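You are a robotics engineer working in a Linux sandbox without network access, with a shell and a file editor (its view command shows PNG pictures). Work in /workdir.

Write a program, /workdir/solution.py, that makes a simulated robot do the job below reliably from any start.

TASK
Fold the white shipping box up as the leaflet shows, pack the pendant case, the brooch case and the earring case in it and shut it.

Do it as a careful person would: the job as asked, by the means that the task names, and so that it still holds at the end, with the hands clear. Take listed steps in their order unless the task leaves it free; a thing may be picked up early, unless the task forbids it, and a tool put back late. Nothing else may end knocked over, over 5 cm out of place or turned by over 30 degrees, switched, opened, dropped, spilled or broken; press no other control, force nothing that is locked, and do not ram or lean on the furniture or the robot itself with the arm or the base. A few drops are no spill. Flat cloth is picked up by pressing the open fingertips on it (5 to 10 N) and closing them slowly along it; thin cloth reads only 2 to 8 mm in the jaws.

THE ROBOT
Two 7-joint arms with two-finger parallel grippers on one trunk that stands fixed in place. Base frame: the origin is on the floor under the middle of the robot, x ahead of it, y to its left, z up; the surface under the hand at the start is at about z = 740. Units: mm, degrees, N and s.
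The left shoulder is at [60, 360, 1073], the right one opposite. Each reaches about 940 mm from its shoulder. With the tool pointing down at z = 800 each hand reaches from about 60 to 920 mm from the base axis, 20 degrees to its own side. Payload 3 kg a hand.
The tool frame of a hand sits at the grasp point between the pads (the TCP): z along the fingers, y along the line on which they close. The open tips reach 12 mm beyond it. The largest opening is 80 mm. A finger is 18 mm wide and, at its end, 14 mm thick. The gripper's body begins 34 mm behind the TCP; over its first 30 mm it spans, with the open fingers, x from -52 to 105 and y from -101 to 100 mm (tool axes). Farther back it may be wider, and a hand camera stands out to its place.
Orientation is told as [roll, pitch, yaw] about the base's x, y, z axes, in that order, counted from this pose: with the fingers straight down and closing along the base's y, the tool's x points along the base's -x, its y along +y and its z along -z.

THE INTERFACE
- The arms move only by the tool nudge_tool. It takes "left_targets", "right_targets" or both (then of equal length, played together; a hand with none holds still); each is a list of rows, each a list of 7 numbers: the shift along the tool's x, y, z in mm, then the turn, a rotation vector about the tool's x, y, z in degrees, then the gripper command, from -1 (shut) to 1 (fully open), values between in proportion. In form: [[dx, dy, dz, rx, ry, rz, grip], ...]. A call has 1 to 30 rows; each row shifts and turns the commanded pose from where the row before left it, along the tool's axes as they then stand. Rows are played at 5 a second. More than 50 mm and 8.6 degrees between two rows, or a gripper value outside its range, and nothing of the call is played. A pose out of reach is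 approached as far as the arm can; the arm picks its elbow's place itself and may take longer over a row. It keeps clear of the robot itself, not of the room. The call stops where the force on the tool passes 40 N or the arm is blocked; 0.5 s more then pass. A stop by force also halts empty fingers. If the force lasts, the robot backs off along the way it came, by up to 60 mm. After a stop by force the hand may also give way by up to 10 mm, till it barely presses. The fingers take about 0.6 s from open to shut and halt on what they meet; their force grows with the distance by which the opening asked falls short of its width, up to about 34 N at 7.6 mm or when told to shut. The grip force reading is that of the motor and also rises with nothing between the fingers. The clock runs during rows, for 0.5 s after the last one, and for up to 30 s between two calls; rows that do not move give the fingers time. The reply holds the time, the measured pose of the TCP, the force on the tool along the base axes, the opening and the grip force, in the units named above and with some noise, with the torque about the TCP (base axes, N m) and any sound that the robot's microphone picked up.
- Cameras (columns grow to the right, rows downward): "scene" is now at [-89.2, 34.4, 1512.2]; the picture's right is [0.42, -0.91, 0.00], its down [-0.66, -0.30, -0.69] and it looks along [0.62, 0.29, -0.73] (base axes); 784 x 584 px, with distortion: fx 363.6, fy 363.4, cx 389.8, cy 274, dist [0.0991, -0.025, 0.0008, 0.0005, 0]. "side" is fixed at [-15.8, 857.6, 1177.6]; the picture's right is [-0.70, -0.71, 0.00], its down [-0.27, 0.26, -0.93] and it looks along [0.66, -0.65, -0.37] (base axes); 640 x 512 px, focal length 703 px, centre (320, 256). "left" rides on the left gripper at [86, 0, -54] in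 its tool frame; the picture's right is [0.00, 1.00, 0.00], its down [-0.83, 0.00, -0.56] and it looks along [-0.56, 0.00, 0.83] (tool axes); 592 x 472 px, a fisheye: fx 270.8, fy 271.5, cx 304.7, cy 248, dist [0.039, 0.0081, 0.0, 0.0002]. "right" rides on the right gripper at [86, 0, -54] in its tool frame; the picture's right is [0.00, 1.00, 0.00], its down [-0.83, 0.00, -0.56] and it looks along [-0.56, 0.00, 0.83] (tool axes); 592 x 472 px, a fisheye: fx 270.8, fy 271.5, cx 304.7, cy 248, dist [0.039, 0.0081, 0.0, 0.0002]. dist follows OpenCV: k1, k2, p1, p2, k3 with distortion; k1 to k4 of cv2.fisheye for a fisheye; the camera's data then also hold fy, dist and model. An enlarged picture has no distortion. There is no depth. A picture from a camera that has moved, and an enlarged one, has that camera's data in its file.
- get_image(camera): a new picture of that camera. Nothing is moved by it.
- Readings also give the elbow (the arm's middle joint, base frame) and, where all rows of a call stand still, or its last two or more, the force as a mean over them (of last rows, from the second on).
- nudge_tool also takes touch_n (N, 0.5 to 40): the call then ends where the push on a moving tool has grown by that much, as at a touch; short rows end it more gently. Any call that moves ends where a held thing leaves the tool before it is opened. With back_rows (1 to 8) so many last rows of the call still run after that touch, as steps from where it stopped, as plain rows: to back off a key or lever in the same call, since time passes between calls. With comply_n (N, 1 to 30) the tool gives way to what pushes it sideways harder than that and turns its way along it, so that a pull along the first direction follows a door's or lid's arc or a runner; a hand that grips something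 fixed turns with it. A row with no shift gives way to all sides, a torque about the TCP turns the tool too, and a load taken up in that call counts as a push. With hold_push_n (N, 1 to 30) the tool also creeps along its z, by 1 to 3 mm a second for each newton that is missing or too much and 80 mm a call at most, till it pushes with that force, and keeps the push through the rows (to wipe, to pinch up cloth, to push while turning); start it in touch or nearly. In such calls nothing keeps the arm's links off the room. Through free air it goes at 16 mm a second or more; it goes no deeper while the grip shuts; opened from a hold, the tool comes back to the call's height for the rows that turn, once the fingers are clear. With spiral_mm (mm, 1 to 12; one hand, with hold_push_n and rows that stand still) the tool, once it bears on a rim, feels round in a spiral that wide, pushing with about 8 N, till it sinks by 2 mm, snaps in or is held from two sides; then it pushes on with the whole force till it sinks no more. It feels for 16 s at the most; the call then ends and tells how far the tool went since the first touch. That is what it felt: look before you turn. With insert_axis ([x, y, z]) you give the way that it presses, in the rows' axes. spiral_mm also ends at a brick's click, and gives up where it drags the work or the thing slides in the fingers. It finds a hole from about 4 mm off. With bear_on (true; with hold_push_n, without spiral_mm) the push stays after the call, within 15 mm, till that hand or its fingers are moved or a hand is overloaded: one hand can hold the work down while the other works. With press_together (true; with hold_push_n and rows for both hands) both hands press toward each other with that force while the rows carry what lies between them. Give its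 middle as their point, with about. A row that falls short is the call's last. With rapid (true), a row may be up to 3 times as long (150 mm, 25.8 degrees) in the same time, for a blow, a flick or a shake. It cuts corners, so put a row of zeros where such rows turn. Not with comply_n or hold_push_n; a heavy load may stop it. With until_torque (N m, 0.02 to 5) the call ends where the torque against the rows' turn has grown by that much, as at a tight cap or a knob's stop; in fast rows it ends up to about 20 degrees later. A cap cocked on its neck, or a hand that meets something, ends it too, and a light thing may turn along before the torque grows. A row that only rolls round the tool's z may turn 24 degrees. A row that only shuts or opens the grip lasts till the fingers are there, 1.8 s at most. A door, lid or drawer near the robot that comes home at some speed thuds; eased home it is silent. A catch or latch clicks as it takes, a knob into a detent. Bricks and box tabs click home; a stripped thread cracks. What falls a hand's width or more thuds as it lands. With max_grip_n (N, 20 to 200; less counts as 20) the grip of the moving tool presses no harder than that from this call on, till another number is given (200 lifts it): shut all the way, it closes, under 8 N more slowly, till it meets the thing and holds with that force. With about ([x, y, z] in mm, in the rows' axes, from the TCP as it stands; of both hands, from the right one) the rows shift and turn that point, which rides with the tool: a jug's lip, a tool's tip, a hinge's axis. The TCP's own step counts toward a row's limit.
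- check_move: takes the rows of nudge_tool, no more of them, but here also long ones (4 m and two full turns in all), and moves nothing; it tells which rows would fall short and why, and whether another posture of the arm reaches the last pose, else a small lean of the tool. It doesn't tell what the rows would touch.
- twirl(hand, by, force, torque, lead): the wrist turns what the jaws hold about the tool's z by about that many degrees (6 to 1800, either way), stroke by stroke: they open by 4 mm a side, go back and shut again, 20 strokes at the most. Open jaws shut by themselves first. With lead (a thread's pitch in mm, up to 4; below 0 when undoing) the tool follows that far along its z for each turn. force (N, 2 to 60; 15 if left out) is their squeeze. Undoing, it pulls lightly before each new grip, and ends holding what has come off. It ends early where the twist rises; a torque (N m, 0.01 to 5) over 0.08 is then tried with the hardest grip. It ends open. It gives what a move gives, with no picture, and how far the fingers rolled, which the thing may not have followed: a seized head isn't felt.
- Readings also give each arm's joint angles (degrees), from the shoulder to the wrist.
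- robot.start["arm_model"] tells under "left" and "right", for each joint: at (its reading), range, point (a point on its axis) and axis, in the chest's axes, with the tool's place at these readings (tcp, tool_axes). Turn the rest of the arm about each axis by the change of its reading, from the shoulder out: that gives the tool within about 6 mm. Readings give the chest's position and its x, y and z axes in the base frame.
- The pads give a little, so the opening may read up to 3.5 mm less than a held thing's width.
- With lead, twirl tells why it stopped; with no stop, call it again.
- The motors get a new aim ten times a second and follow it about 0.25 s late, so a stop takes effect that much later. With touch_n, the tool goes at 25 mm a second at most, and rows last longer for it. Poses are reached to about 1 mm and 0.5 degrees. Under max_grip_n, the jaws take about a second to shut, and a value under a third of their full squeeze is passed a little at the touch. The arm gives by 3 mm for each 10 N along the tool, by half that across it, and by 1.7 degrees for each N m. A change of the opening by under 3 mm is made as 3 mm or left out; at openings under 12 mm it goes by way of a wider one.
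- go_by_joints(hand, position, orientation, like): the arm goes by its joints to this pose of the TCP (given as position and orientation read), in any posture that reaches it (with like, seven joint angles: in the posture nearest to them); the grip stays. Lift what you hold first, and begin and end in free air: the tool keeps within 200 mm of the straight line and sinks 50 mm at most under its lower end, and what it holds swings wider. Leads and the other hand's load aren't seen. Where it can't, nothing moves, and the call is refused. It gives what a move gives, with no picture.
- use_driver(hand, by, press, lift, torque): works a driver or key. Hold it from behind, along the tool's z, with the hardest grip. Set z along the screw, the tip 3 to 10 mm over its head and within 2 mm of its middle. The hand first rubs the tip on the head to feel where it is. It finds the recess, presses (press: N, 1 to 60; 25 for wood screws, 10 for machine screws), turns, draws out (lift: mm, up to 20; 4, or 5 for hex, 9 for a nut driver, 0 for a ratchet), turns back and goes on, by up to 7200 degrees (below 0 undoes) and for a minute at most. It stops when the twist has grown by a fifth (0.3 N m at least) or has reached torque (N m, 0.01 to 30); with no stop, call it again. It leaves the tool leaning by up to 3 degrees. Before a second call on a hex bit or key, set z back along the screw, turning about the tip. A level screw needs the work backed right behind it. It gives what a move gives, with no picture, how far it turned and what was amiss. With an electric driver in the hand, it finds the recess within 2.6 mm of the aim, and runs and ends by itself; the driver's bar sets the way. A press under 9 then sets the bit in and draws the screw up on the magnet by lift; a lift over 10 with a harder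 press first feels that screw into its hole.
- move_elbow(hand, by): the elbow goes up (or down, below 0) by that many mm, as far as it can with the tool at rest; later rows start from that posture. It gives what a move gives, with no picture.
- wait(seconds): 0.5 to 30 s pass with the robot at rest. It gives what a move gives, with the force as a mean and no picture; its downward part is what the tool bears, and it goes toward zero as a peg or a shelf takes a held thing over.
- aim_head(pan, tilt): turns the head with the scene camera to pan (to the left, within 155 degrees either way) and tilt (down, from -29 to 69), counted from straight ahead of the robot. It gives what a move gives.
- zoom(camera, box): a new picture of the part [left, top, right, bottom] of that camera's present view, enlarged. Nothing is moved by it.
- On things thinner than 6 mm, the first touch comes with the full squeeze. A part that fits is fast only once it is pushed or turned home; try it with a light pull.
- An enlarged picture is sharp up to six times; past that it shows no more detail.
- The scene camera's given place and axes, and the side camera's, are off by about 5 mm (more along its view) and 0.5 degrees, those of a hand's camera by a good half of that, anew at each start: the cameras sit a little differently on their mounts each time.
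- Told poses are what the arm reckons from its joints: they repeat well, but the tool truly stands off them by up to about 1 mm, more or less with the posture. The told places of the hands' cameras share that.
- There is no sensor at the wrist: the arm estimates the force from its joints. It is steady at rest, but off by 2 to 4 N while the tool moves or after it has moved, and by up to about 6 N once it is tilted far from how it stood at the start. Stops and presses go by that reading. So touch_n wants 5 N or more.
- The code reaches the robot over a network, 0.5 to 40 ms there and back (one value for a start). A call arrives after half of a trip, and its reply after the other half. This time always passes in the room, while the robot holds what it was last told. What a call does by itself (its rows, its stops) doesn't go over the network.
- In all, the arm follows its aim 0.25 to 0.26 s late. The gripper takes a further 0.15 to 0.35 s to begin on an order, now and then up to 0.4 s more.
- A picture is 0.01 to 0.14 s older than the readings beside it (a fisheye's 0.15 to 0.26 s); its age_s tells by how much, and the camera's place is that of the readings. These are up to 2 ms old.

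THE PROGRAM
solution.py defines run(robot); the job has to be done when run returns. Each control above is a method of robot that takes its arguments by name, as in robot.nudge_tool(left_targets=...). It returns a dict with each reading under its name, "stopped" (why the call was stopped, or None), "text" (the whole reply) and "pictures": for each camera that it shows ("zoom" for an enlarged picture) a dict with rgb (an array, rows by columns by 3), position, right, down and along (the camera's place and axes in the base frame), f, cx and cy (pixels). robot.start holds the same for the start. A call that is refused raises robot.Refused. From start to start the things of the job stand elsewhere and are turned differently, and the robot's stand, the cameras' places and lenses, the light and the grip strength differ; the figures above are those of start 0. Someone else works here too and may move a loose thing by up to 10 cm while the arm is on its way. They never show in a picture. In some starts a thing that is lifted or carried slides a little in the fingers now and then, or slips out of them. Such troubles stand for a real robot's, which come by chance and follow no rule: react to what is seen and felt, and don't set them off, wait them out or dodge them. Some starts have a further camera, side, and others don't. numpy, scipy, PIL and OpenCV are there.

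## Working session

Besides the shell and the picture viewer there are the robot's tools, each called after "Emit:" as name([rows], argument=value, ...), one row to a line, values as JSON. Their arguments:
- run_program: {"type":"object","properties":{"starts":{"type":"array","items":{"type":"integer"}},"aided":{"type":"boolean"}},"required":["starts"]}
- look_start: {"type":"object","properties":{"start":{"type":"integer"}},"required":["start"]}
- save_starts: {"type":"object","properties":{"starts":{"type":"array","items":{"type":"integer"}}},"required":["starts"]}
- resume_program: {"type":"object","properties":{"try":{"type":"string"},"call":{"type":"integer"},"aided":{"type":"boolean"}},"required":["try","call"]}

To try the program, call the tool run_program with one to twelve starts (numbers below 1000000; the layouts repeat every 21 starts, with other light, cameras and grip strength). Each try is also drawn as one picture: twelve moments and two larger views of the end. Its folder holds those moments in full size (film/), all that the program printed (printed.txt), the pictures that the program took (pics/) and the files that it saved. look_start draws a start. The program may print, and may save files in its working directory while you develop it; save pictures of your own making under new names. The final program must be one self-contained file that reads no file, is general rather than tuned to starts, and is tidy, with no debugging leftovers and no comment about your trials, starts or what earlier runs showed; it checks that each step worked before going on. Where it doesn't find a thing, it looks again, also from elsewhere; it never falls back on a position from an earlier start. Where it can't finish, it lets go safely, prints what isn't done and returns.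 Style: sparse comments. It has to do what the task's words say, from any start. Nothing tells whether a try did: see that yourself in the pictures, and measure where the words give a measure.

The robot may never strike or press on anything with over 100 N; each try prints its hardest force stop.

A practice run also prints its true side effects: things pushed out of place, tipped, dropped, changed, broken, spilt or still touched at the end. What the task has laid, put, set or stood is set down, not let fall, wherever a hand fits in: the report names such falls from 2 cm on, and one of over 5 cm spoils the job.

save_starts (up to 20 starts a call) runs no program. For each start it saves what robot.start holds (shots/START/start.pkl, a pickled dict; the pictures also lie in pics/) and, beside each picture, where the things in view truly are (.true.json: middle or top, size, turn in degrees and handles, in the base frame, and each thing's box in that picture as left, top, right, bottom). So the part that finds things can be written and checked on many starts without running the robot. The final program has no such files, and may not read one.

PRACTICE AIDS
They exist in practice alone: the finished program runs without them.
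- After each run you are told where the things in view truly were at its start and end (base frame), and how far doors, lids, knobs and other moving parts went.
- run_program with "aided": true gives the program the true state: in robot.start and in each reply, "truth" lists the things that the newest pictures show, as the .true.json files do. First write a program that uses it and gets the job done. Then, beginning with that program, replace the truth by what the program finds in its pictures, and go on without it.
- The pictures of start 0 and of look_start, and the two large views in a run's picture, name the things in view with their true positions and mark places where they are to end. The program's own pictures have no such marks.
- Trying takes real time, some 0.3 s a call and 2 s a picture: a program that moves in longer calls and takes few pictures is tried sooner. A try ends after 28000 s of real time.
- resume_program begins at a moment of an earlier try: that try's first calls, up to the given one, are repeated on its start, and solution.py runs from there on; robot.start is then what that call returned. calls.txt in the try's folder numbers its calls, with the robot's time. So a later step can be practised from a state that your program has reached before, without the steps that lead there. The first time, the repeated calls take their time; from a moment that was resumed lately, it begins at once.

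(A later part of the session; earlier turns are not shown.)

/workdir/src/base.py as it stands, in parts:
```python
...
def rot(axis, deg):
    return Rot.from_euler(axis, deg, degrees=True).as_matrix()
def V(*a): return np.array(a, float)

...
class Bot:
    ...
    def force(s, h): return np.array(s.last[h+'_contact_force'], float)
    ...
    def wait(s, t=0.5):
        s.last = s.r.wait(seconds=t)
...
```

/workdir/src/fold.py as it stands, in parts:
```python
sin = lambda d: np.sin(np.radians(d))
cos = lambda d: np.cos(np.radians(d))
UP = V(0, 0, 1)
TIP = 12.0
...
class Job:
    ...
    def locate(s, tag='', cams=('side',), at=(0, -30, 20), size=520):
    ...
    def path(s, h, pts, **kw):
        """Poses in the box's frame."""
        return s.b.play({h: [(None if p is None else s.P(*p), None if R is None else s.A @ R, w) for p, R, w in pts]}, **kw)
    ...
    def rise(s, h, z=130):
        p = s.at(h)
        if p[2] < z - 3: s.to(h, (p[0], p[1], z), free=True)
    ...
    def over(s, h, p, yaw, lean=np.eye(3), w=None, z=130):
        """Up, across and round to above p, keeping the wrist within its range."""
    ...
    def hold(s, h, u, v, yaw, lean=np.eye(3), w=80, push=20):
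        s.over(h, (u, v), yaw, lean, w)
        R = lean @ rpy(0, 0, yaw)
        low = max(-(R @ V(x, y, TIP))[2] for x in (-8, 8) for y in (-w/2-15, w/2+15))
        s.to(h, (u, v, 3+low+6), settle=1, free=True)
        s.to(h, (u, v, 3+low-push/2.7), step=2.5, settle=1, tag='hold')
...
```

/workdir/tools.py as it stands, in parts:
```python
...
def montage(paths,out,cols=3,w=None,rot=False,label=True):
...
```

```bash
cd /workdir && ls && cat src/base.py && cat src/fold.py && cat exp.py
```

```text
__pycache__
ed.py
exp.py
mk.sh
pics
runs
shots
solution.py
src
start0
tools.py
v
zs.sh
import numpy as np, cv2, pickle, time
from scipy.spatial.transform import Rotation as Rot
np.set_printoptions(precision=1, suppress=True, linewidth=160)
HANDS = ('left', 'right')
R0 = np.diag([-1.0, 1.0, -1.0])
def rpy(r, p, y):
    return Rot.from_euler('xyz', [r, p, y], degrees=True).as_matrix() @ R0
def rot(axis, deg):
    return Rot.from_euler(axis, deg, degrees=True).as_matrix()
def V(*a): return np.array(a, float)

def project(c, P):
    d = np.asarray(P, float) - c['position']
    x, y, z = d @ c['right'], d @ c['down'], d @ c['along']
    k = c.get('dist')
    if c.get('model') == 'fisheye':
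        r = np.hypot(x, y) + 1e-9
        t = np.arctan2(r, z)
        td = t * (1 + k[0]*t**2 + k[1]*t**4 + k[2]*t**6 + k[3]*t**8)
        a, b = x/r*td, y/r*td
    else:
        a, b = x/z, y/z
        if k is not None:
            r2 = a*a + b*b
            s = 1 + k[0]*r2 + k[1]*r2**2 + k[4]*r2**3
            a, b = a*s + 2*k[2]*a*b + k[3]*(r2+2*a*a), b*s + k[2]*(r2+2*b*b) + 2*k[3]*a*b
    return np.stack([a*c['f'] + c['cx'], b*c.get('fy', c['f']) + c['cy']], -1)

class Bot:
    def __init__(s, robot):
        s.r = robot; s.last = robot.start
        s.cmd = {}; s.seen = {h: 0 for h in HANDS}
        for h in HANDS:
            s.cmd[h] = [*s.pose(h), float(np.clip(robot.start[h+'_grip_width'], 0, 80))]
        s.verbose = True
    def pose(s, h):
        return np.array(s.last[h+'_position'], float), rpy(*s.last[h+'_orientation'])
    def force(s, h): return np.array(s.last[h+'_contact_force'], float)
    def sync(s, h):
        s.cmd[h][0], s.cmd[h][1] = s.pose(h)
        s.seen[h] = 0
    def trim(s, h):
        """In free air the reading tells where the command stands."""
        s.seen[h] += 1
        g = max(1/s.seen[h], 0.35)
        (p, R), c = s.pose(h), s.cmd[h]
        c[0] = c[0] + g*(p - c[0])
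        c[1] = c[1] @ Rot.from_rotvec(g*Rot.from_matrix(c[1].T @ R).as_rotvec()).as_matrix()
    def wait(s, t=0.5):
        s.last = s.r.wait(seconds=t)
    def play(s, paths, step=30, ang=6, settle=0, tag='', free=False, **kw):
        """paths: hand -> list of (p, R, w), equally long; None keeps a value."""
        rows = {h: [] for h in paths}; poses = {h: [] for h in paths}
        cur = {h: list(s.cmd[h]) for h in paths}
        for k in range(len(next(iter(paths.values())))):
            tgt = {h: [cur[h][i] if v is None else v for i, v in enumerate(paths[h][k])] for h in paths}
            rv = {h: Rot.from_matrix(cur[h][1].T @ tgt[h][1]).as_rotvec(degrees=True) for h in paths}
            n = int(max(1, *[np.ceil(max(np.linalg.norm(tgt[h][0]-cur[h][0])/step, np.linalg.norm(rv[h])/ang) - 1e-6) for h in paths]))
            for h in paths:
                p, R, w = p0, Ra, w0 = cur[h]
                for i in range(1, n+1):
                    aim = Ra @ Rot.from_rotvec(rv[h]*i/n, degrees=True).as_matrix()
                    dp = np.round(R.T @ (p0 + (tgt[h][0]-p0)*i/n - p), 1)
                    dr = np.round(Rot.from_matrix(R.T @ aim).as_rotvec(degrees=True), 1)
                    p, R, w = p + R @ dp, R @ Rot.from_rotvec(dr, degrees=True).as_matrix(), w0 + (tgt[h][2]-w0)*i/n
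                    rows[h].append([float(x) for x in (*dp, *dr, np.clip(w/40-1, -1, 1))])
                    poses[h].append([p, R, w])
                cur[h] = [p, R, w]
        for h in paths:
            rows[h] += [[0.0]*6 + [rows[h][-1][6]]]*settle; poses[h] += [poses[h][-1]]*settle
        N = len(rows[h])
        for i in range(0, N, 30):
            s.last = s.r.nudge_tool(**{h+'_targets': rows[h][i:i+30] for h in paths}, **kw)
            for h in paths: s.cmd[h] = list(poses[h][min(i+30, N)-1])
            if kw.get('hold_push_n'):
                for h in paths: s.sync(h)
            if s.last['stopped']:
                for h in HANDS: s.sync(h)
                break
        if free:
            for h in paths: s.trim(h)
        if s.verbose and (tag or s.last['stopped'] or 'reach' in s.last['text']):
            for h in paths: s.show(h, tag)
        return not s.last['stopped']
    def show(s, h, tag=''):
        l = s.last
        extra = [x for x in l['text'].split('\n') if any(k in x.lower() for k in ('sound', 'click', 'thud', 'short', 'heard', 'reach', 'leant'))]
        Rr = Rot.from_matrix(s.cmd[h][1].T @ s.pose(h)[1]).magnitude()*57.3
        print(f"{l['t']:.1f} {tag} {h[0]} p{V(*l[h+'_position'])} e{s.pose(h)[0]-s.cmd[h][0]} {Rr:.1f} F{s.force(h)} w{l[h+'_grip_width']}", (l['stopped'] or '')[:90], *extra)
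    def go(s, h, p=None, R=None, w=None, **kw):
        return s.play({h: [(None if p is None else V(*p), R, w)]}, **kw)
    def by(s, h, d, w=None, **kw):
        return s.go(h, s.cmd[h][0]+V(*d), None, w, **kw)
    def look(s, cam, P=None, size=None):
        if P is None:
            r = s.r.get_image(camera=cam); s.cams = getattr(s, 'cams', {}); s.cams[cam] = r['pictures'][cam]
        else:
            c = getattr(s, 'cams', {}).get(cam)
            if c is None or cam in HANDS: c = s.look(cam)
            u, v = project(c, P); k = size/2*c['f']/np.linalg.norm(V(*P)-c['position'])
            H, W = c['rgb'].shape[:2]
            r = s.r.zoom(camera=cam, box=[int(max(0, u-k)), int(max(0, v-k*.75)), int(min(W-1, u+k)), int(min(H-1, v+k*.75))])
        s.truth = r.get('truth', [])
        return r['pictures'][cam if P is None else 'zoom']
    def peek(s, tag, P, size=420, cams=('side', 'scene')):
        th = {}
        for cam in cams:
            s.look(cam, P, size)
            th.update({t['name'].replace('white shipping box', '').strip(): t for t in s.truth})
        box = th.get('')
        print('   PEEK', tag, box and (box['centre'], box['yaw'], box['tilt']), {''.join(w[:2] for w in k.split()): t['now'] for k, t in th.items() if 'now' in t})
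        return th

sin = lambda d: np.sin(np.radians(d))
cos = lambda d: np.cos(np.radians(d))
UP = V(0, 0, 1)
TIP = 12.0
def turn(axis, deg): return Rot.from_rotvec(np.asarray(axis, float)*deg, degrees=True).as_matrix()
PARK = {'left': V(430, 330, 980), 'right': V(430, -330, 980)}

class Job:
    def __init__(s, robot):
        s.b = Bot(robot); s.r = robot
        s.C = V(545, 51, 740.6); s.A = np.eye(3)
    def P(s, *p): return s.C + s.A @ V(*p)
    def loc(s, p): return s.A.T @ (p - s.C)
    def locate(s, tag='', cams=('side',), at=(0, -30, 20), size=520):
        v = s.b.verbose
        th = {}
        for cam in cams:
            s.b.look(cam, s.P(*at), size)
            th.update({t['name'].replace('white shipping box', '').strip(): t for t in s.b.truth})
        if '' in th:
            box = th['']; c = V(*box['centre'][:2]); yaw = box['yaw'] + 180
            yaw = (yaw + 180) % 360 - 180
            s.C = V(*c, 740.6); s.A = rot('z', yaw)
        s.th = th
        ang = {''.join(w[0] for w in k.split()): t['now'] for k, t in th.items() if 'now' in t}
        s.shown = getattr(s, 'shown', {})
        new = {k: a for k, a in sorted(ang.items()) if abs(a - s.shown.get(k, 0)) > 0.9}
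        s.shown.update(new)
        print('   #', tag, '' in th and (*box['centre'], yaw, box['tilt']), ' '.join(f'{k}={a:.0f}' for k, a in new.items()))
        return ang
    def path(s, h, pts, **kw):
        """Poses in the box's frame."""
        return s.b.play({h: [(None if p is None else s.P(*p), None if R is None else s.A @ R, w) for p, R, w in pts]}, **kw)
    def to(s, h, p=None, R=None, w=None, **kw): return s.path(h, [(p, R, w)], **kw)
    def at(s, h): return s.loc(s.b.cmd[h][0])
    def rise(s, h, z=130):
        p = s.at(h)
        if p[2] < z - 3: s.to(h, (p[0], p[1], z), free=True)
    def yaw_of(s, h):
        x = s.b.cmd[h][1][:, 0] ; y = s.b.cmd[h][1][:, 1]
        a = np.degrees(np.arctan2(y[0]*-1 - x[1], y[1] - x[0]))
        mid = 65 if h == 'right' else -65
        return (a - mid + 180) % 360 - 180 + mid
    def over(s, h, p, yaw, lean=np.eye(3), w=None, z=130):
        """Up, across and round to above p, keeping the wrist within its range."""
        s.rise(h, min(z, 130)); s.tuck(h)
        a = s.at(h); y0 = s.yaw_of(h) - np.degrees(np.arctan2(s.A[1, 0], s.A[0, 0]))
        e = V(p[0], p[1], z)
        if abs(y0-yaw) > 100:
            s.to(h, (a+e)/2, rpy(0, 0, (y0+yaw)/2), step=45, ang=8); s.tuck(h)
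        s.path(h, [(e, lean @ rpy(0, 0, yaw), w)], step=45, ang=8, free=True)
        s.tuck(h)
    def park(s, h, yaw=0):
        s.rise(h); s.over(h, s.loc(PARK[h]), yaw, z=240)
    def hold(s, h, u, v, yaw, lean=np.eye(3), w=80, push=20):
        s.over(h, (u, v), yaw, lean, w)
        R = lean @ rpy(0, 0, yaw)
        low = max(-(R @ V(x, y, TIP))[2] for x in (-8, 8) for y in (-w/2-15, w/2+15))
        s.to(h, (u, v, 3+low+6), settle=1, free=True)
        s.to(h, (u, v, 3+low-push/2.7), step=2.5, settle=1, tag='hold')
    def lift(s, h, hinge, out, L, yaw, top=88, first=36):
        s.first_stroke(h, hinge, out, L, yaw, first)
        hinge, out = V(*hinge), V(*out)
        def tcp(r, z): return (hinge + out*(r+13.5) + UP*(z+TIP), None, None)
        s.path(h, [tcp(L+3, 1), tcp(L-3, 1)], step=1.5, tag='touch')
        s.path(h, [tcp(L*cos(t) + 1.5*sin(t) - 3*np.clip((80-t)/40, 0, 1), max(1, L*sin(min(t, 58))-7)) for t in np.arange(12, top+1, 4)], step=5, settle=8, tag='lift')
        s.locate('lifted')
        s.path(h, [tcp(L+3, L*0.7)], step=12)
        s.rise(h, 90)
    def unlift(s, h, out, L):
        s.path(h, [(s.at(h) + V(*out)*L*0.9 + UP*5, None, None)], step=15)
    def raise_sides(s):
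        for k in (-1, 1):
            s.locate('before')
            s.hold('left', -k*12, 25, 90, rot('x', -42), push=26)
            s.lift('right', (k*97, -25, 0), (k, 0, 0), 48, 90)
            s.locate('up')
            s.to('right', (k*(97+48+15), -25, 30), step=15)
            s.rise('right'); s.rise('left', 60)
            s.locate('free')
            if k < 0: s.over('right', (0, -150), 90)
    def overfold_side(s, h, k, yaw, now=48, top=128, r=46):
        def pose(t, w, r=r):
            d = V(k*cos(t), 0, sin(t))
            return (V(k*97, 0, 1.5) + d*r, rot('y', k*(90-t)) @ rpy(0, 0, yaw), w)
        a = 66
        p, R, _ = pose(a, 44, r+8)
        p = p + V(k*8, 0, -8)
        s.over(h, p, yaw, rot('y', k*(90-a)), 44)
        s.to(h, p + V(k*10, 0, 35), free=True)
        s.path(h, [(p, R, 44), pose(a, 30), pose(a, 10), pose(a, 0)], step=10, settle=2, tag='grip')
        s.locate('gripped')
        s.path(h, [pose(t, 0) for t in np.linspace(a, top, 12)], tag='over')
        s.locate('over')
        s.b.wait(8)
        s.path(h, [pose(t, 0) for t in np.linspace(top, 80, 9)] + [pose(80, 30)], settle=3, tag='back')
        s.path(h, [pose(80, 30, r+30)])
        s.locate('free')
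    def press_over(s, h, hinge, out, L, yaw, now=44, top=134, dwell=8, r=36):
        """Pushes a raised flap on past upright with a finger's back and tip."""
        hinge, out = V(*hinge), V(*out)
        def tcp(a, z): return (hinge + out*(a+13.5) + UP*(z+TIP), None, None)
        def tip(t): return tcp(r*cos(t) + 1.5*sin(t), 1.5 + r*sin(t) - 1.5*cos(t))
        z0 = L*sin(now) - 9
        s.over(h, tcp(L+6, 0)[0], yaw, w=0)
        s.path(h, [tcp(L+6, z0)], settle=1, free=True)
        s.path(h, [tcp(L*cos(now)+1.5, z0)], step=4)
        s.path(h, [tcp(L*cos(t)+1.5*sin(t), z0 + (r+1.5-z0)*(sin(t)-sin(now))/(1-sin(now))) for t in np.linspace(now, 90, 8)[1:]] + [tip(t) for t in np.linspace(90, top, 9)[1:]], step=6, settle=1, tag='over')
        s.locate('over')
        s.b.wait(dwell)
        s.path(h, [tip(t) for t in np.linspace(top, 90, 6)[1:]] + [tcp(L*0.6, r+4)], step=8)
        s.rise(h)
        s.locate('free')
    def fold_ear(s, h, k, m, yaw, top=141, dwell=8, r=47, z=13):
        """Ear of side k (-1 near, 1 far) at end m (1 front, -1 back)."""
        axis = V(k*99, m*68, z+TIP)
        def tcp(t, gap=0):
            d, n = V(-k*sin(t), m*cos(t), 0), V(k*cos(t), m*sin(t), 0)
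            return (axis + d*r + n*(10.5+gap), rpy(0, 0, yaw + k*m*t), 0)
        s.over(h, tcp(0, gap=22)[0], yaw, w=0)
        s.path(h, [tcp(0, gap=22)], settle=1, free=True)
        s.path(h, [tcp(0, 8)] + [tcp(t) for t in np.linspace(0, 45, 9)], step=6, tag='ear45')
        s.locate('45')
        s.path(h, [tcp(t) for t in np.linspace(45, top, 17)[1:]], step=8, settle=1, tag='ear')
        s.locate('over')
        s.b.wait(dwell)
        s.path(h, [tcp(t) for t in np.linspace(top, 65, 10)[1:]], step=12, ang=8.5)
        s.rise(h)
        s.locate('free')
    def tuck(s, h):
        side = 1 if h == 'left' else -1
        if side*s.b.last[h+'_elbow'][1] > 350:
            e = s.b.last[h+'_elbow']
            s.b.last = s.r.move_elbow(hand=h, by=120)
            print('   elbow', h, e, s.b.last[h+'_elbow'])
    def chain(s, a, b, r, off=1.5, share=0.5):
        """Point on the inner wall's outer face, r from its hinge, with the front wall at a and the two top creases at b together."""
        d = lambda t: V(0, cos(t), sin(t))
        return V(0, 72, 1.5) + 48*d(a) + 6*d(a+b*share) + r*d(a+b) + off*d(a+b-90)
    def roll_front(s, h='left', a0=28, b0=18):
        bc = s.by_corner
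        z0 = s.chain(a0, b0, 47)[2] - 16
        s.path(h, [bc((0, 180, z0), 1, 44)], free=True, settle=2)
        s.path(h, [bc(s.chain(a, b, 47) - V(0, 0, 16), 1, 44) for a, b in ((a0, b0), (36, 25), (45, 32), (54, 38))], step=6, tag='up'); s.locate('up')
        pts = [bc(s.chain(a, b, 33, share=0.8), 1, 44) for a, b in ((64, 42), (76, 46), (86, 50), (89, 58))]
        s.path(h, pts, step=6, tag='wall'); s.locate('wall')
        pts = [bc(s.chain(89, b, 35, share=1), 1, 44, t) for b, t in ((66, 4), (74, 8), (82, 12))] + [bc(s.chain(89, 90, 23, share=1), 0, 44, 15)]
        for p in pts[1::2]:
            s.path(h, [p], step=4, tag='top'); s.locate('top', at=(0, 60, 30), size=260)
            if s.b.last['stopped']: return
        if s.shown.get('fw', 0) < 40: return
        for b, r, w, t in ((105, 25, 40, 15), (120, 27, 35, 12), (135, 30, 29, 8), (150, 32, 23, 4), (165, 32, 15, 0), (180, 32, 7, 0)):
            s.path(h, [bc(s.chain(90, b, r, share=90/b), 0, w, t)], step=2, settle=1, tag=f'b{b}')
            s.locate('', at=(0, 60, 30), size=260)
            if s.b.last['stopped']: return
        s.to(h, w=30, settle=3); s.rise(h)
        s.locate('free', ('side', 'scene'), (0, 60, 30), 260)
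    def first_stroke(s, h, hinge, out, L, yaw, top):
        """Starts a flat flap by the friction of a finger's back on its edge."""
        hinge, out = V(*hinge), V(*out)
        def tcp(r, z): return (hinge + out*(r+13.5) + UP*(z+TIP), None, None)
        s.over(h, tcp(L+8, 0)[0], yaw, w=0)
        s.path(h, [tcp(L+4, 6)], settle=1, free=True); s.path(h, [tcp(L+4, 0), tcp(L-2, 0)], step=1.5, settle=1, tag='down')
        ax = [float(x) for x in np.round(s.b.cmd[h][1].T @ s.A @ -out, 2)]
        s.path(h, [tcp(L-2, 0)]*4 + [tcp(L*cos(t)-2, L*sin(t)) for t in np.linspace(0, top, int(top/3)+1)[1:]], step=4, settle=5, tag='rise', hold_push_n=11, insert_axis=ax)
        s.locate('risen')
        s.b.wait(2)
        s.path(h, [tcp(L+5, L*sin(top-3)), tcp(L+5, 3)], step=8, settle=1, free=True)
        s.locate('rest')
    def start_front(s, h='left'):
        s.first_stroke(h, (0, 123, 0), (0, 1, 0), 50, 0, 48)
        s.path(h, [s.by_corner((0, 177, 1), 1, 0), s.by_corner((0, 170, 1), 1, 0)], step=1.5)
        def edge(a, b): return s.by_corner(np.maximum(s.chain(a, b, 47, share=0.7) - V(0, 2, 7), (-1, 0, 1)), 1, 0)
        for part in ([(4, 14), (8, 18), (13, 22), (18, 25)], [(24, 26), (30, 27), (36, 28)], [(42, 29), (48, 30), (54, 31)]):
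            s.path(h, [edge(a, b) for a, b in part], step=5, settle=2, tag='two')
            s.locate('two')
        s.b.wait(3)
        s.path(h, [s.by_corner((0, 180, 75), 1, 0)], step=12, free=True)
        s.locate('rest')
    def by_corner(s, p, back, w, tilt=0):
        R = rot('x', -tilt) @ rpy(0, 0, 0)
        return (V(*p) - R @ V(0, -w/2 - 13.5*back, TIP), R, w)
def run(robot):
    j = Job(robot); b = j.b
    j.C = V(505, -5, 740.6); j.locate('start')
    j.hold('right', 0, -36, 90, w=80, push=26)
    j.locate('held', at=(0,-40,30), size=260)
    j.start_front()
    j.hold('right', 0, -98, 90, rot('x', 20), push=26)
    j.roll_front()
    j.locate('end', ('side','scene'), at=(0,60,30), size=260)
```

```bash
cd /workdir && ls runs | tail -5 && ls runs/032_start0 runs/032_start0/pics | head -60 && cat runs/032_start0/printed.txt | tail -40 && cat tools.py && ls v | head -50
```

```text
028_start0
029_start0
030_start0
031_start0
032_start0
runs/032_start0:
calls.txt
film
film.png
pics
printed.txt
solution.py

runs/032_start0/pics:
203_side.json
203_side.png
204_zoom.json
204_zoom.png
209_zoom.json
209_zoom.png
215_zoom.json
215_zoom.png
218_zoom.json
218_zoom.png
221_zoom.json
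221_zoom.png
223_zoom.json
223_zoom.png
226_zoom.json
226_zoom.png
229_zoom.json
229_zoom.png
237_zoom.json
237_zoom.png
239_zoom.json
239_zoom.png
241_zoom.json
241_zoom.png
243_zoom.json
243_zoom.png
244_zoom.json
244_zoom.png
245_scene.json
245_scene.png
246_zoom.json
246_zoom.png
   # start (505.0, -5.0, 741.0, 5.0, 0) lbe=84 ls=71 rbe=83 rs=70
286.3 hold r p[508.3 -40.4 755.3] e[0.2 0.4 9.4] 0.1 F[-6.7 -5.6 22.3] w80.0 
   # held (505.0, -5.0, 741.0, 5.0, 0) lfe=84 rfe=82
290.9 down l p[488.6 179.7 752.9] e[-0.3  0.9  0.3] 0.3 F[-0.5  3.2 -1.3] w0.0 
296.4 rise l p[490.1 167.9 790.7] e[0. 0. 0.] 0.0 F[ 0.4 11.   2. ] w0.0 
   # risen (506.0, -6.0, 741.0, 5.0, 0) fw=9 iw=14 wt=14
   # rest (506.0, -6.0, 741.0, 5.0, 0) fw=0 iw=-0 wt=-0
306.6 two l p[491.  165.7 797.4] e[-0.3  2.9  1. ] 0.3 F[ 3.9  9.  -0.9] w0.0 
   # two (507.0, -6.0, 741.0, 5.0, 0) fw=14 iw=12 wt=13
309.3 two l p[493.  143.1 823.3] e[-1.1  1.9  1.5] 0.2 F[-1.   7.2  2.4] w0.0 
   # two (507.0, -6.0, 741.0, 5.0, 0) fw=28 iw=14 wt=24
312.1 two l p[496.  112.7 839.3] e[-0.6  0.3  0.9] 0.4 F[ 1.1 -0.4  0.9] w0.0 
   # two (507.0, -6.0, 741.0, 5.0, 0) fw=15 iw=-1 wt=8
   # rest (507.0, -5.0, 741.0, 5.0, 0) 
323.9 hold r p[ 516.3 -102.8  757.4] e[ 0.8 -0.2  9.4] 0.4 F[-5.1 -1.2 23.1] w79.8 
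329.1 up l p[494.6 131.9 830.2] e[-0.4  0.1  0.5] 0.3 F[2.6 0.2 1.9] w44.1 
   # up (506.0, -6.0, 741.0, 5.0, 0) 
332.3 wall l p[498.9  70.8 825.5] e[-0.4 -0.1 -0. ] 0.3 F[1.5 1.4 0.8] w44.1 
   # wall (506.0, -6.0, 741.0, 5.0, 0) 
333.9 top l p[499.4  65.1 810.8] e[-0.4  0.4  0.4] 0.3 F[-0.5  0.3  0.4] w44.1 
   # top (506.0, -6.0, 741.0, 5.0, 0) 
336.0 top l p[498.9  63.1 797.5] e[-1.1  1.2 -0.5] 0.2 F[ 1.6 -0.6 -0.2] w44.1 
   # top (506.0, -6.0, 741.0, 5.0, 0) 
   # end (506.0, -6.0, 741.0, 5.0, 0) 
import cv2, json, numpy as np, glob
def load(path):
    c = json.load(open(path.replace('.png','.json')))
    for k in ('position','right','down','along'): c[k]=np.array(c[k],float)
    c['rgb']=cv2.imread(path)[:,:,::-1].copy()
    return c
def proj(c,P):
    P=np.asarray(P,float); d=P-c['position']
    x,y,z=d@c['right'],d@c['down'],d@c['along']
    k=c.get('dist'); fy=c.get('fy',c['f'])
    if c.get('model')=='fisheye':
        r=np.hypot(x,y)+1e-9; t=np.arctan2(r,z); td=t*(1+k[0]*t**2+k[1]*t**4+k[2]*t**6+k[3]*t**8)
        a,b=x/r*td,y/r*td
    else:
        a,b=x/z,y/z
        if k is not None:
            r2=a*a+b*b; s=1+k[0]*r2+k[1]*r2**2+k[4]*r2**3
            a,b=a*s+2*k[2]*a*b+k[3]*(r2+2*a*a), b*s+k[2]*(r2+2*b*b)+2*k[3]*a*b
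    return np.stack([a*c['f']+c['cx'],b*fy+c['cy']],-1)
def ortho(c,x0,x1,y0,y1,z,s):
    X,Y=np.meshgrid(np.arange(x1,x0,-1/s),np.arange(y1,y0,-1/s),indexing='ij')
    uv=proj(c,np.stack([X,Y,np.full_like(X,z)],-1)).astype(np.float32)
    return cv2.remap(c['rgb'],uv[...,0],uv[...,1],cv2.INTER_CUBIC)
def grid(im,x0,x1,y0,y1,s,step=20):
    im=im.copy()
    for x in range(int(np.ceil(x0/step))*step,x1,step):
        v=int((x1-x)*s); cv2.line(im,(0,v),(12,v),(255,0,0),1); cv2.putText(im,str(x),(12,v+4),0,.4,(255,0,0),1)
        for y in range(int(np.ceil(y0/step))*step,y1,step): cv2.circle(im,(int((y1-y)*s),v),1,(255,0,0),-1)
    for y in range(int(np.ceil(y0/step))*step,y1,step):
        u=int((y1-y)*s); cv2.putText(im,str(y),(u-10,12),0,.4,(255,0,0),1)
    return im
def save(p,im): cv2.imwrite(p,np.ascontiguousarray(im[:,:,::-1]))
def montage(paths,out,cols=3,w=None,rot=False,label=True):
    ims=[]
    for p in paths:
        im=cv2.imread(p)
        if rot: im=im[::-1,::-1].copy()
        if w: im=cv2.resize(im,(w,int(im.shape[0]*w/im.shape[1])),interpolation=cv2.INTER_AREA)
        if label: cv2.putText(im,p.split('/')[-1][:-4],(4,16),0,.5,(0,0,255),1)
        ims.append(im)
    H=max(i.shape[0] for i in ims); W=max(i.shape[1] for i in ims)
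    rows=(len(ims)+cols-1)//cols; M=np.zeros((rows*H,cols*W,3),np.uint8)
    for k,im in enumerate(ims): M[k//cols*H:k//cols*H+im.shape[0],k%cols*W:k%cols*W+im.shape[1]]=im
    cv2.imwrite(out,M)
a.png
m1.png
m2.png
```

View /workdir/start0/pics/000_scene.png

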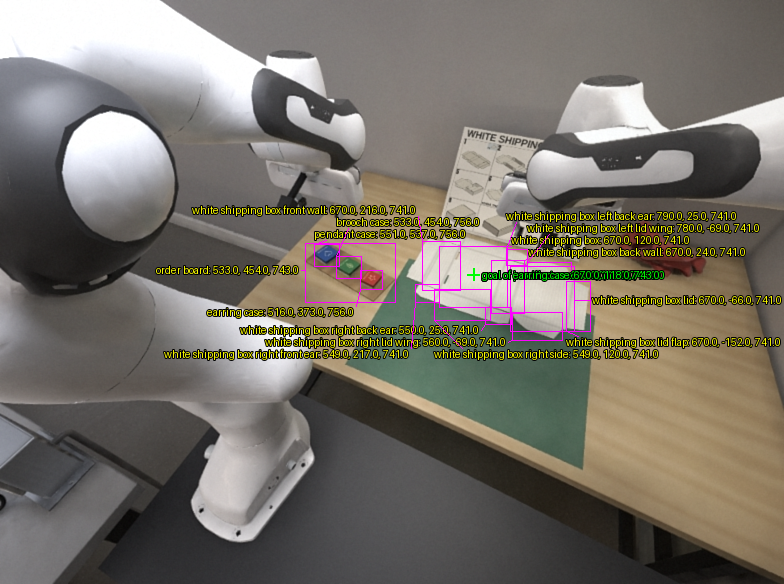

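```bash
cd /workdir && python3 -c "
from tools import *
montage(['runs/032_start0/pics/%s_zoom.png'%k for k in ('209','215','223','226','244','246')],'v/a.png',3,520)
"; ls pics runs/00[1-4]_start0/pics | head -60
```

```text
pics:

runs/003_start0/pics:
000_left.json
000_left.png
000_right.json
000_right.png
000_scene.json
000_scene.png
000_side.json
000_side.png
003_scene.json
003_scene.png
004_zoom.json
004_zoom.png
005_zoom.json
005_zoom.png
007_right.json
007_right.png
008_zoom.json
008_zoom.png
009_zoom.json
009_zoom.png
010_zoom.json
010_zoom.png
011_zoom.json
011_zoom.png
012_zoom.json
012_zoom.png
015_right.json
015_right.png
016_zoom.json
016_zoom.png
017_zoom.json
017_zoom.png
018_zoom.json
018_zoom.png

runs/004_start0/pics:
000_left.json
000_left.png
000_right.json
000_right.png
000_scene.json
000_scene.png
000_side.json
000_side.png
002_right.json
002_right.png
003_zoom.json
003_zoom.png
004_zoom.json
004_zoom.png
005_zoom.json
005_zoom.png
006_zoom.json
006_zoom.png
007_zoom.json
007_zoom.png
008_zoom.json
```

View /workdir/v/a.png

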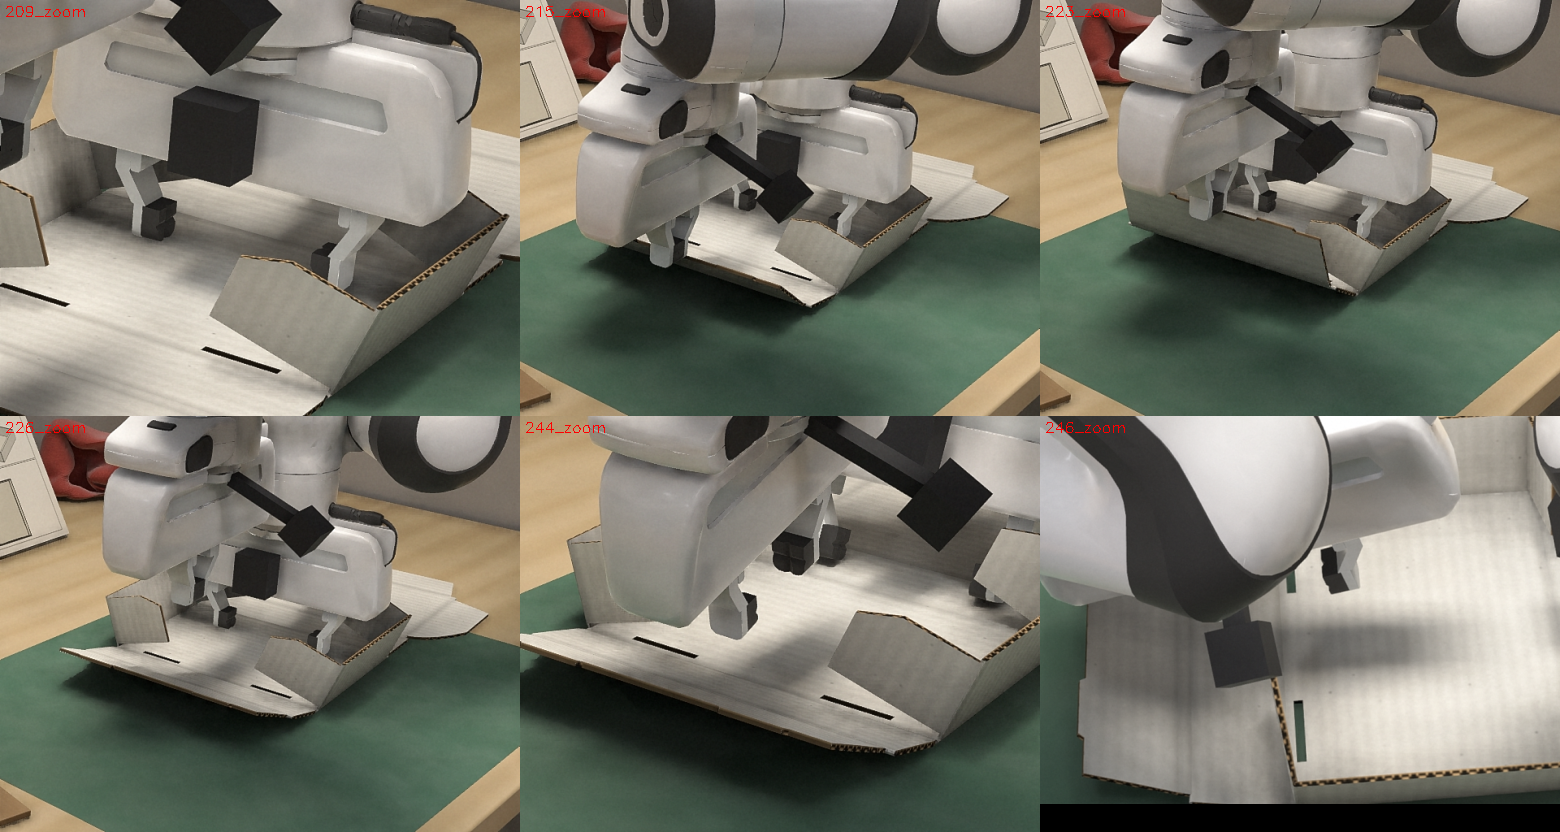

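```bash
cd /workdir && cat runs/023_start0/solution.py | sed -n '/^def run/,$p'; cat runs/023_start0/printed.txt; cat runs/024_start0/solution.py | sed -n '/^def run/,$p'; cat runs/024_start0/printed.txt; cat ed.py zs.sh mk.sh
```

```text
def run(robot):
    j = Job(robot); b = j.b
    j.C = V(504, -7, 740.6); j.locate('start')
    j.hold('left', 0, 150, 90, rot('x', -35), push=26)
    j.press_over('right', (97, 0, 0), (1, 0, 0), 48, 90)
    j.press_over('right', (-97, 0, 0), (-1, 0, 0), 48, 90)
    j.fold_ear('right', -1, -1, 90)
    j.fold_ear('right', 1, -1, 90)
    j.rise('left')
   # start ([504.0, -7.0, 742.0], 5.0, 0) ls=45 rs=44
101.0 hold l p[491.4 142.2 757.8] e[ 0.5 -0.2  9.4] 0.2 F[-2.2  1.  27.5] w80.0 
108.8 over r p[590.1   0.8 782.9] e[-0.1  0.2  1.8] 0.1 F[ 2.5 -0.2  4. ] w0.0 
   # over ([504.0, -7.0, 741.0], 5.0, 0) ls=131 rs=44
   # free ([504.0, -7.0, 742.0], 5.0, 0) ls=77 rs=44
129.8 over r p[418.  -14.3 783.2] e[0.3 0.3 2.1] 0.2 F[-2.8 -0.4  4.9] w0.0 
   # over ([504.0, -7.0, 742.0], 5.0, 0) ls=77 rs=130
   # free ([504.0, -7.0, 742.0], 5.0, 0) ls=77 rs=77
147.2 ear45 r p[ 421.8 -120.6  780.8] e[-0.9 -0.9  0.2] 0.2 F[-6.4 -0.6  1.9] w0.0 
   # 45 ([505.0, -7.0, 743.0], 5.0, 1) bw=-3 l=2 ls=77 rbe=25 rs=100
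150.4 ear r p[ 446.7 -101.1  781.6] e[0. 0. 0.] 0.0 F[-0.9  1.5  0.8] w0.0 stopped in row 13 (right hand): the force on the tool passed its limit
   # over ([538.0, 27.0, 742.0], 12.0, 0) bw=-1 l=1 ls=77 rbe=15 rfe=-1 rs=79
   # free ([551.0, 53.0, 742.0], 14.0, 0) bw=-1 l=1 ls=77 rbe=38 rfe=-1 rs=77
169.3 ear45 r p[665.4 -27.3 781.1] e[ 0.9 -0.2  0.5] 0.2 F[3.5 0.5 0.1] w0.0 
   # 45 ([549.0, 51.0, 742.0], 14.0, 0) bw=-2 l=1 lbe=29 ls=97 rfe=-1 rs=77
173.5 ear r p[628.1  19.  780.7] e[ 0.  -0.2  0.1] 0.1 F[-0.4 -2.4  0.2] w0.0 
   # over ([542.0, 69.0, 742.0], 18.0, 0) bw=-2 l=1 lbe=107 ls=89 rfe=-1 rs=77
   # free ([542.0, 69.0, 742.0], 18.0, 0) bw=-1 l=1 lbe=65 ls=72 rfe=-1 rs=77
def run(robot):
    j = Job(robot); b = j.b
    j.C = V(504, -7, 740.6); j.locate('start')
    j.fold_ear('right', -1, -1, 0)
    j.fold_ear('right', 1, -1, 180)
    j.park('right', 90); j.park('left')
    j.hold('right', 0, -160, 90, rot('x', 20), push=26)
    j.fold_ear('left', -1, 1, 0)
    j.fold_ear('left', 1, 1, -180)
    j.rise('right')
    j.locate('end', ('side', 'scene'))
   # start ([504.0, -7.0, 742.0], 5.0, 0) ls=77 rs=77
149.5 ear45 r p[ 440.2 -121.9  765.9] e[-0.4 -0.2  0.3] 0.1 F[-2.9 -0.4 -0.4] w0.0 
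   # 45 ([504.0, -7.0, 742.0], 5.0, 0) rbe=44 rs=90
153.4 ear r p[446.1 -50.3 766. ] e[-0.2 -0.   0.4] 0.2 F[ 0.8 -1.1  0.1] w0.0 
   # over ([504.0, -7.0, 742.0], 5.0, 0) ls=77 rbe=141 rs=72
   # free ([504.0, -7.0, 742.0], 5.0, 0) ls=77 rbe=83 rs=72
174.2 ear45 r p[ 586.6 -108.9  765.5] e[ 0.3 -0.  -0.1] 0.4 F[ 0.8  0.3 -0.1] w0.0 
   # 45 ([504.0, -7.0, 742.0], 5.0, 0) lbe=44 ls=91 rbe=83
181.8 ear r p[568.5 -39.3 765.8] e[0.2 0.3 0.2] 0.3 F[-1.8 -0.6  0. ] w0.0 
   # over ([504.0, -7.0, 742.0], 5.0, 0) lbe=142 ls=76 rbe=83
   # free ([504.0, -7.0, 742.0], 5.0, 0) lbe=84 ls=75 rbe=83
196.5  r p[ 534.7 -148.2  982.8] e[0. 0. 0.] 0.0 F[-0.2  1.5  0.1] w0.0 stopped in row 4 (left hand): the force on the tool passed its limit a
197.2  l p[490.8 141.5 760.5] e[0. 0. 0.] 0.0 F[0.3 1.9 1. ] w80.0 stopped in row 1 (right hand): the arm was blocked (forearm on somethi
204.7  r p[ 535.3 -146.5  977.2] e[0. 0. 0.] 0.0 F[ 0.6 -0.4 -0.3] w40.0 stopped in row 2 (right hand): the arm was blocked (forearm on somethi
209.1 hold r p[ 518.  -165.5  755.1] e[0.  0.8 7.1] 0.7 F[-3.2 -0.1 19.4] w80.0 
216.3 ear45 l p[421.8  95.1 765.4] e[ 0.1  0.2 -0.2] 0.4 F[-1.8  1.9  0.5] w0.0 
   # 45 ([505.0, -5.0, 742.0], 5.0, 0) rbe=83 rfe=44 rs=92
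223.9 ear l p[440.6  27.7 765. ] e[-0.1  0.1 -0.6] 0.3 F[2.9 0.8 0.6] w0.0 
   # over ([505.0, -5.0, 742.0], 5.0, 0) lbe=84 rbe=83 rfe=140 rs=70
   # free ([505.0, -5.0, 742.0], 5.0, 0) lbe=84 rbe=83 rfe=82 rs=70
244.6 ear45 l p[569.1 109.7 765.4] e[ 0.7  0.  -0.2] 0.3 F[2.  2.  1.1] w0.0 
   # 45 ([505.0, -5.0, 742.0], 5.0, 0) lbe=84 lfe=44 ls=89
252.2 ear l p[562.8  38.1 765. ] e[ 0.1 -0.1 -0.6] 0.2 F[1.  2.4 1.4] w0.0 
   # over ([505.0, -5.0, 742.0], 5.0, 0) lbe=84 lfe=142 ls=71 rbe=83
   # free ([505.0, -5.0, 742.0], 5.0, 0) lbe=84 lfe=84 ls=71 rbe=83
   # end ([505.0, -5.0, 742.0], 5.0, 0) lbe=84 lfe=84 ls=71 rbe=83 rfe=82
import re,sys
def rep(path, name, new):
    """replace method/function `name` in path by text new (append if missing)"""
    s=open(path).read()
    ind=re.match(r' *',new.lstrip('\n')).group(0)
    m=re.search(r'^'+ind+r'def '+name+r'\(.*?(?=^ {0,%d}(?:def |class |[A-Za-z#])|\Z)'%len(ind),s,re.S|re.M)
    new=new.lstrip('\n')
    s = s[:m.start()]+new+s[m.end():] if m else s+new
    open(path,'w').write(s)
def put(path, text):
    ind=re.match(r' *',text.lstrip('\n')).group(0)
    for part in re.split(r'(?m)^(?='+ind+r'def )',text.lstrip('\n')):
        if part.strip(): rep(path, re.match(r' *def (\w+)',part).group(1), part)
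if __name__=='__main__': put(sys.argv[1], sys.stdin.read())
tail -n ${2:-60} runs/$1*/calls.txt | grep zoom | awk '{printf "%s@%s ",$1,$2}'; echo; tail -1 runs/$1*/calls.txt
cat src/base.py src/fold.py exp.py > solution.py; python3 -m py_compile solution.py
```

```bash
cd /workdir && python3 ed.py src/fold.py <<'EOF'
    def press_over(s, h, hinge, out, L, yaw, now=44, top=134, dwell=8, r=36, force=0):
        """Pushes a raised flap on past upright with a finger's back and tip."""
        hinge, out = V(*hinge), V(*out)
        def tcp(a, z): return (hinge + out*(a+13.5) + UP*(z+TIP), None, None)
        def tip(t, r=r): return tcp(r*cos(t) + 1.5*sin(t), 1.5 + r*sin(t) - 1.5*cos(t))
        z0 = L*sin(now) - 9
        s.over(h, tcp(L+6, 0)[0], yaw, w=0)
        s.path(h, [tcp(L+6, z0)], settle=1, free=True)
        s.path(h, [tcp(L*cos(now)+1.5, z0)], step=4)
        s.path(h, [tcp(L*cos(t)+1.5*sin(t), z0 + (r+1.5-z0)*(sin(t)-sin(now))/(1-sin(now))) for t in np.linspace(now, 90, 8)[1:]] + [tip(t) for t in np.linspace(90, top, 9)[1:]], step=6, settle=1, tag='over')
        s.locate('over')
        while force and s.b.force(h)[2] < force and top < 178:
            top += 5
            s.path(h, [tip(top)], step=1.5, settle=2, tag=f'{top}')
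            s.locate()
        s.b.wait(dwell)
        s.path(h, [tip(t) for t in np.linspace(top, 90, 6)[1:]] + [tcp(L*0.6, r+4)], step=8)
        s.rise(h)
        s.locate('free')
EOF
cat > exp.py <<'EOF'
def run(robot):
    j = Job(robot); b = j.b
    j.C = V(504, -7, 740.6); j.locate('start')
    j.hold('left', 0, 150, 90, rot('x', -35), push=26)
    j.press_over('right', (97, 0, 0), (1, 0, 0), 48, 90, r=41, top=140, force=22)
    j.press_over('right', (-97, 0, 0), (-1, 0, 0), 48, 90, r=41, top=140, force=10, dwell=28)
    b.wait(20)
    j.locate('end', ('side', 'scene'))
EOF
sh mk.sh
```

```text
(no output)
```

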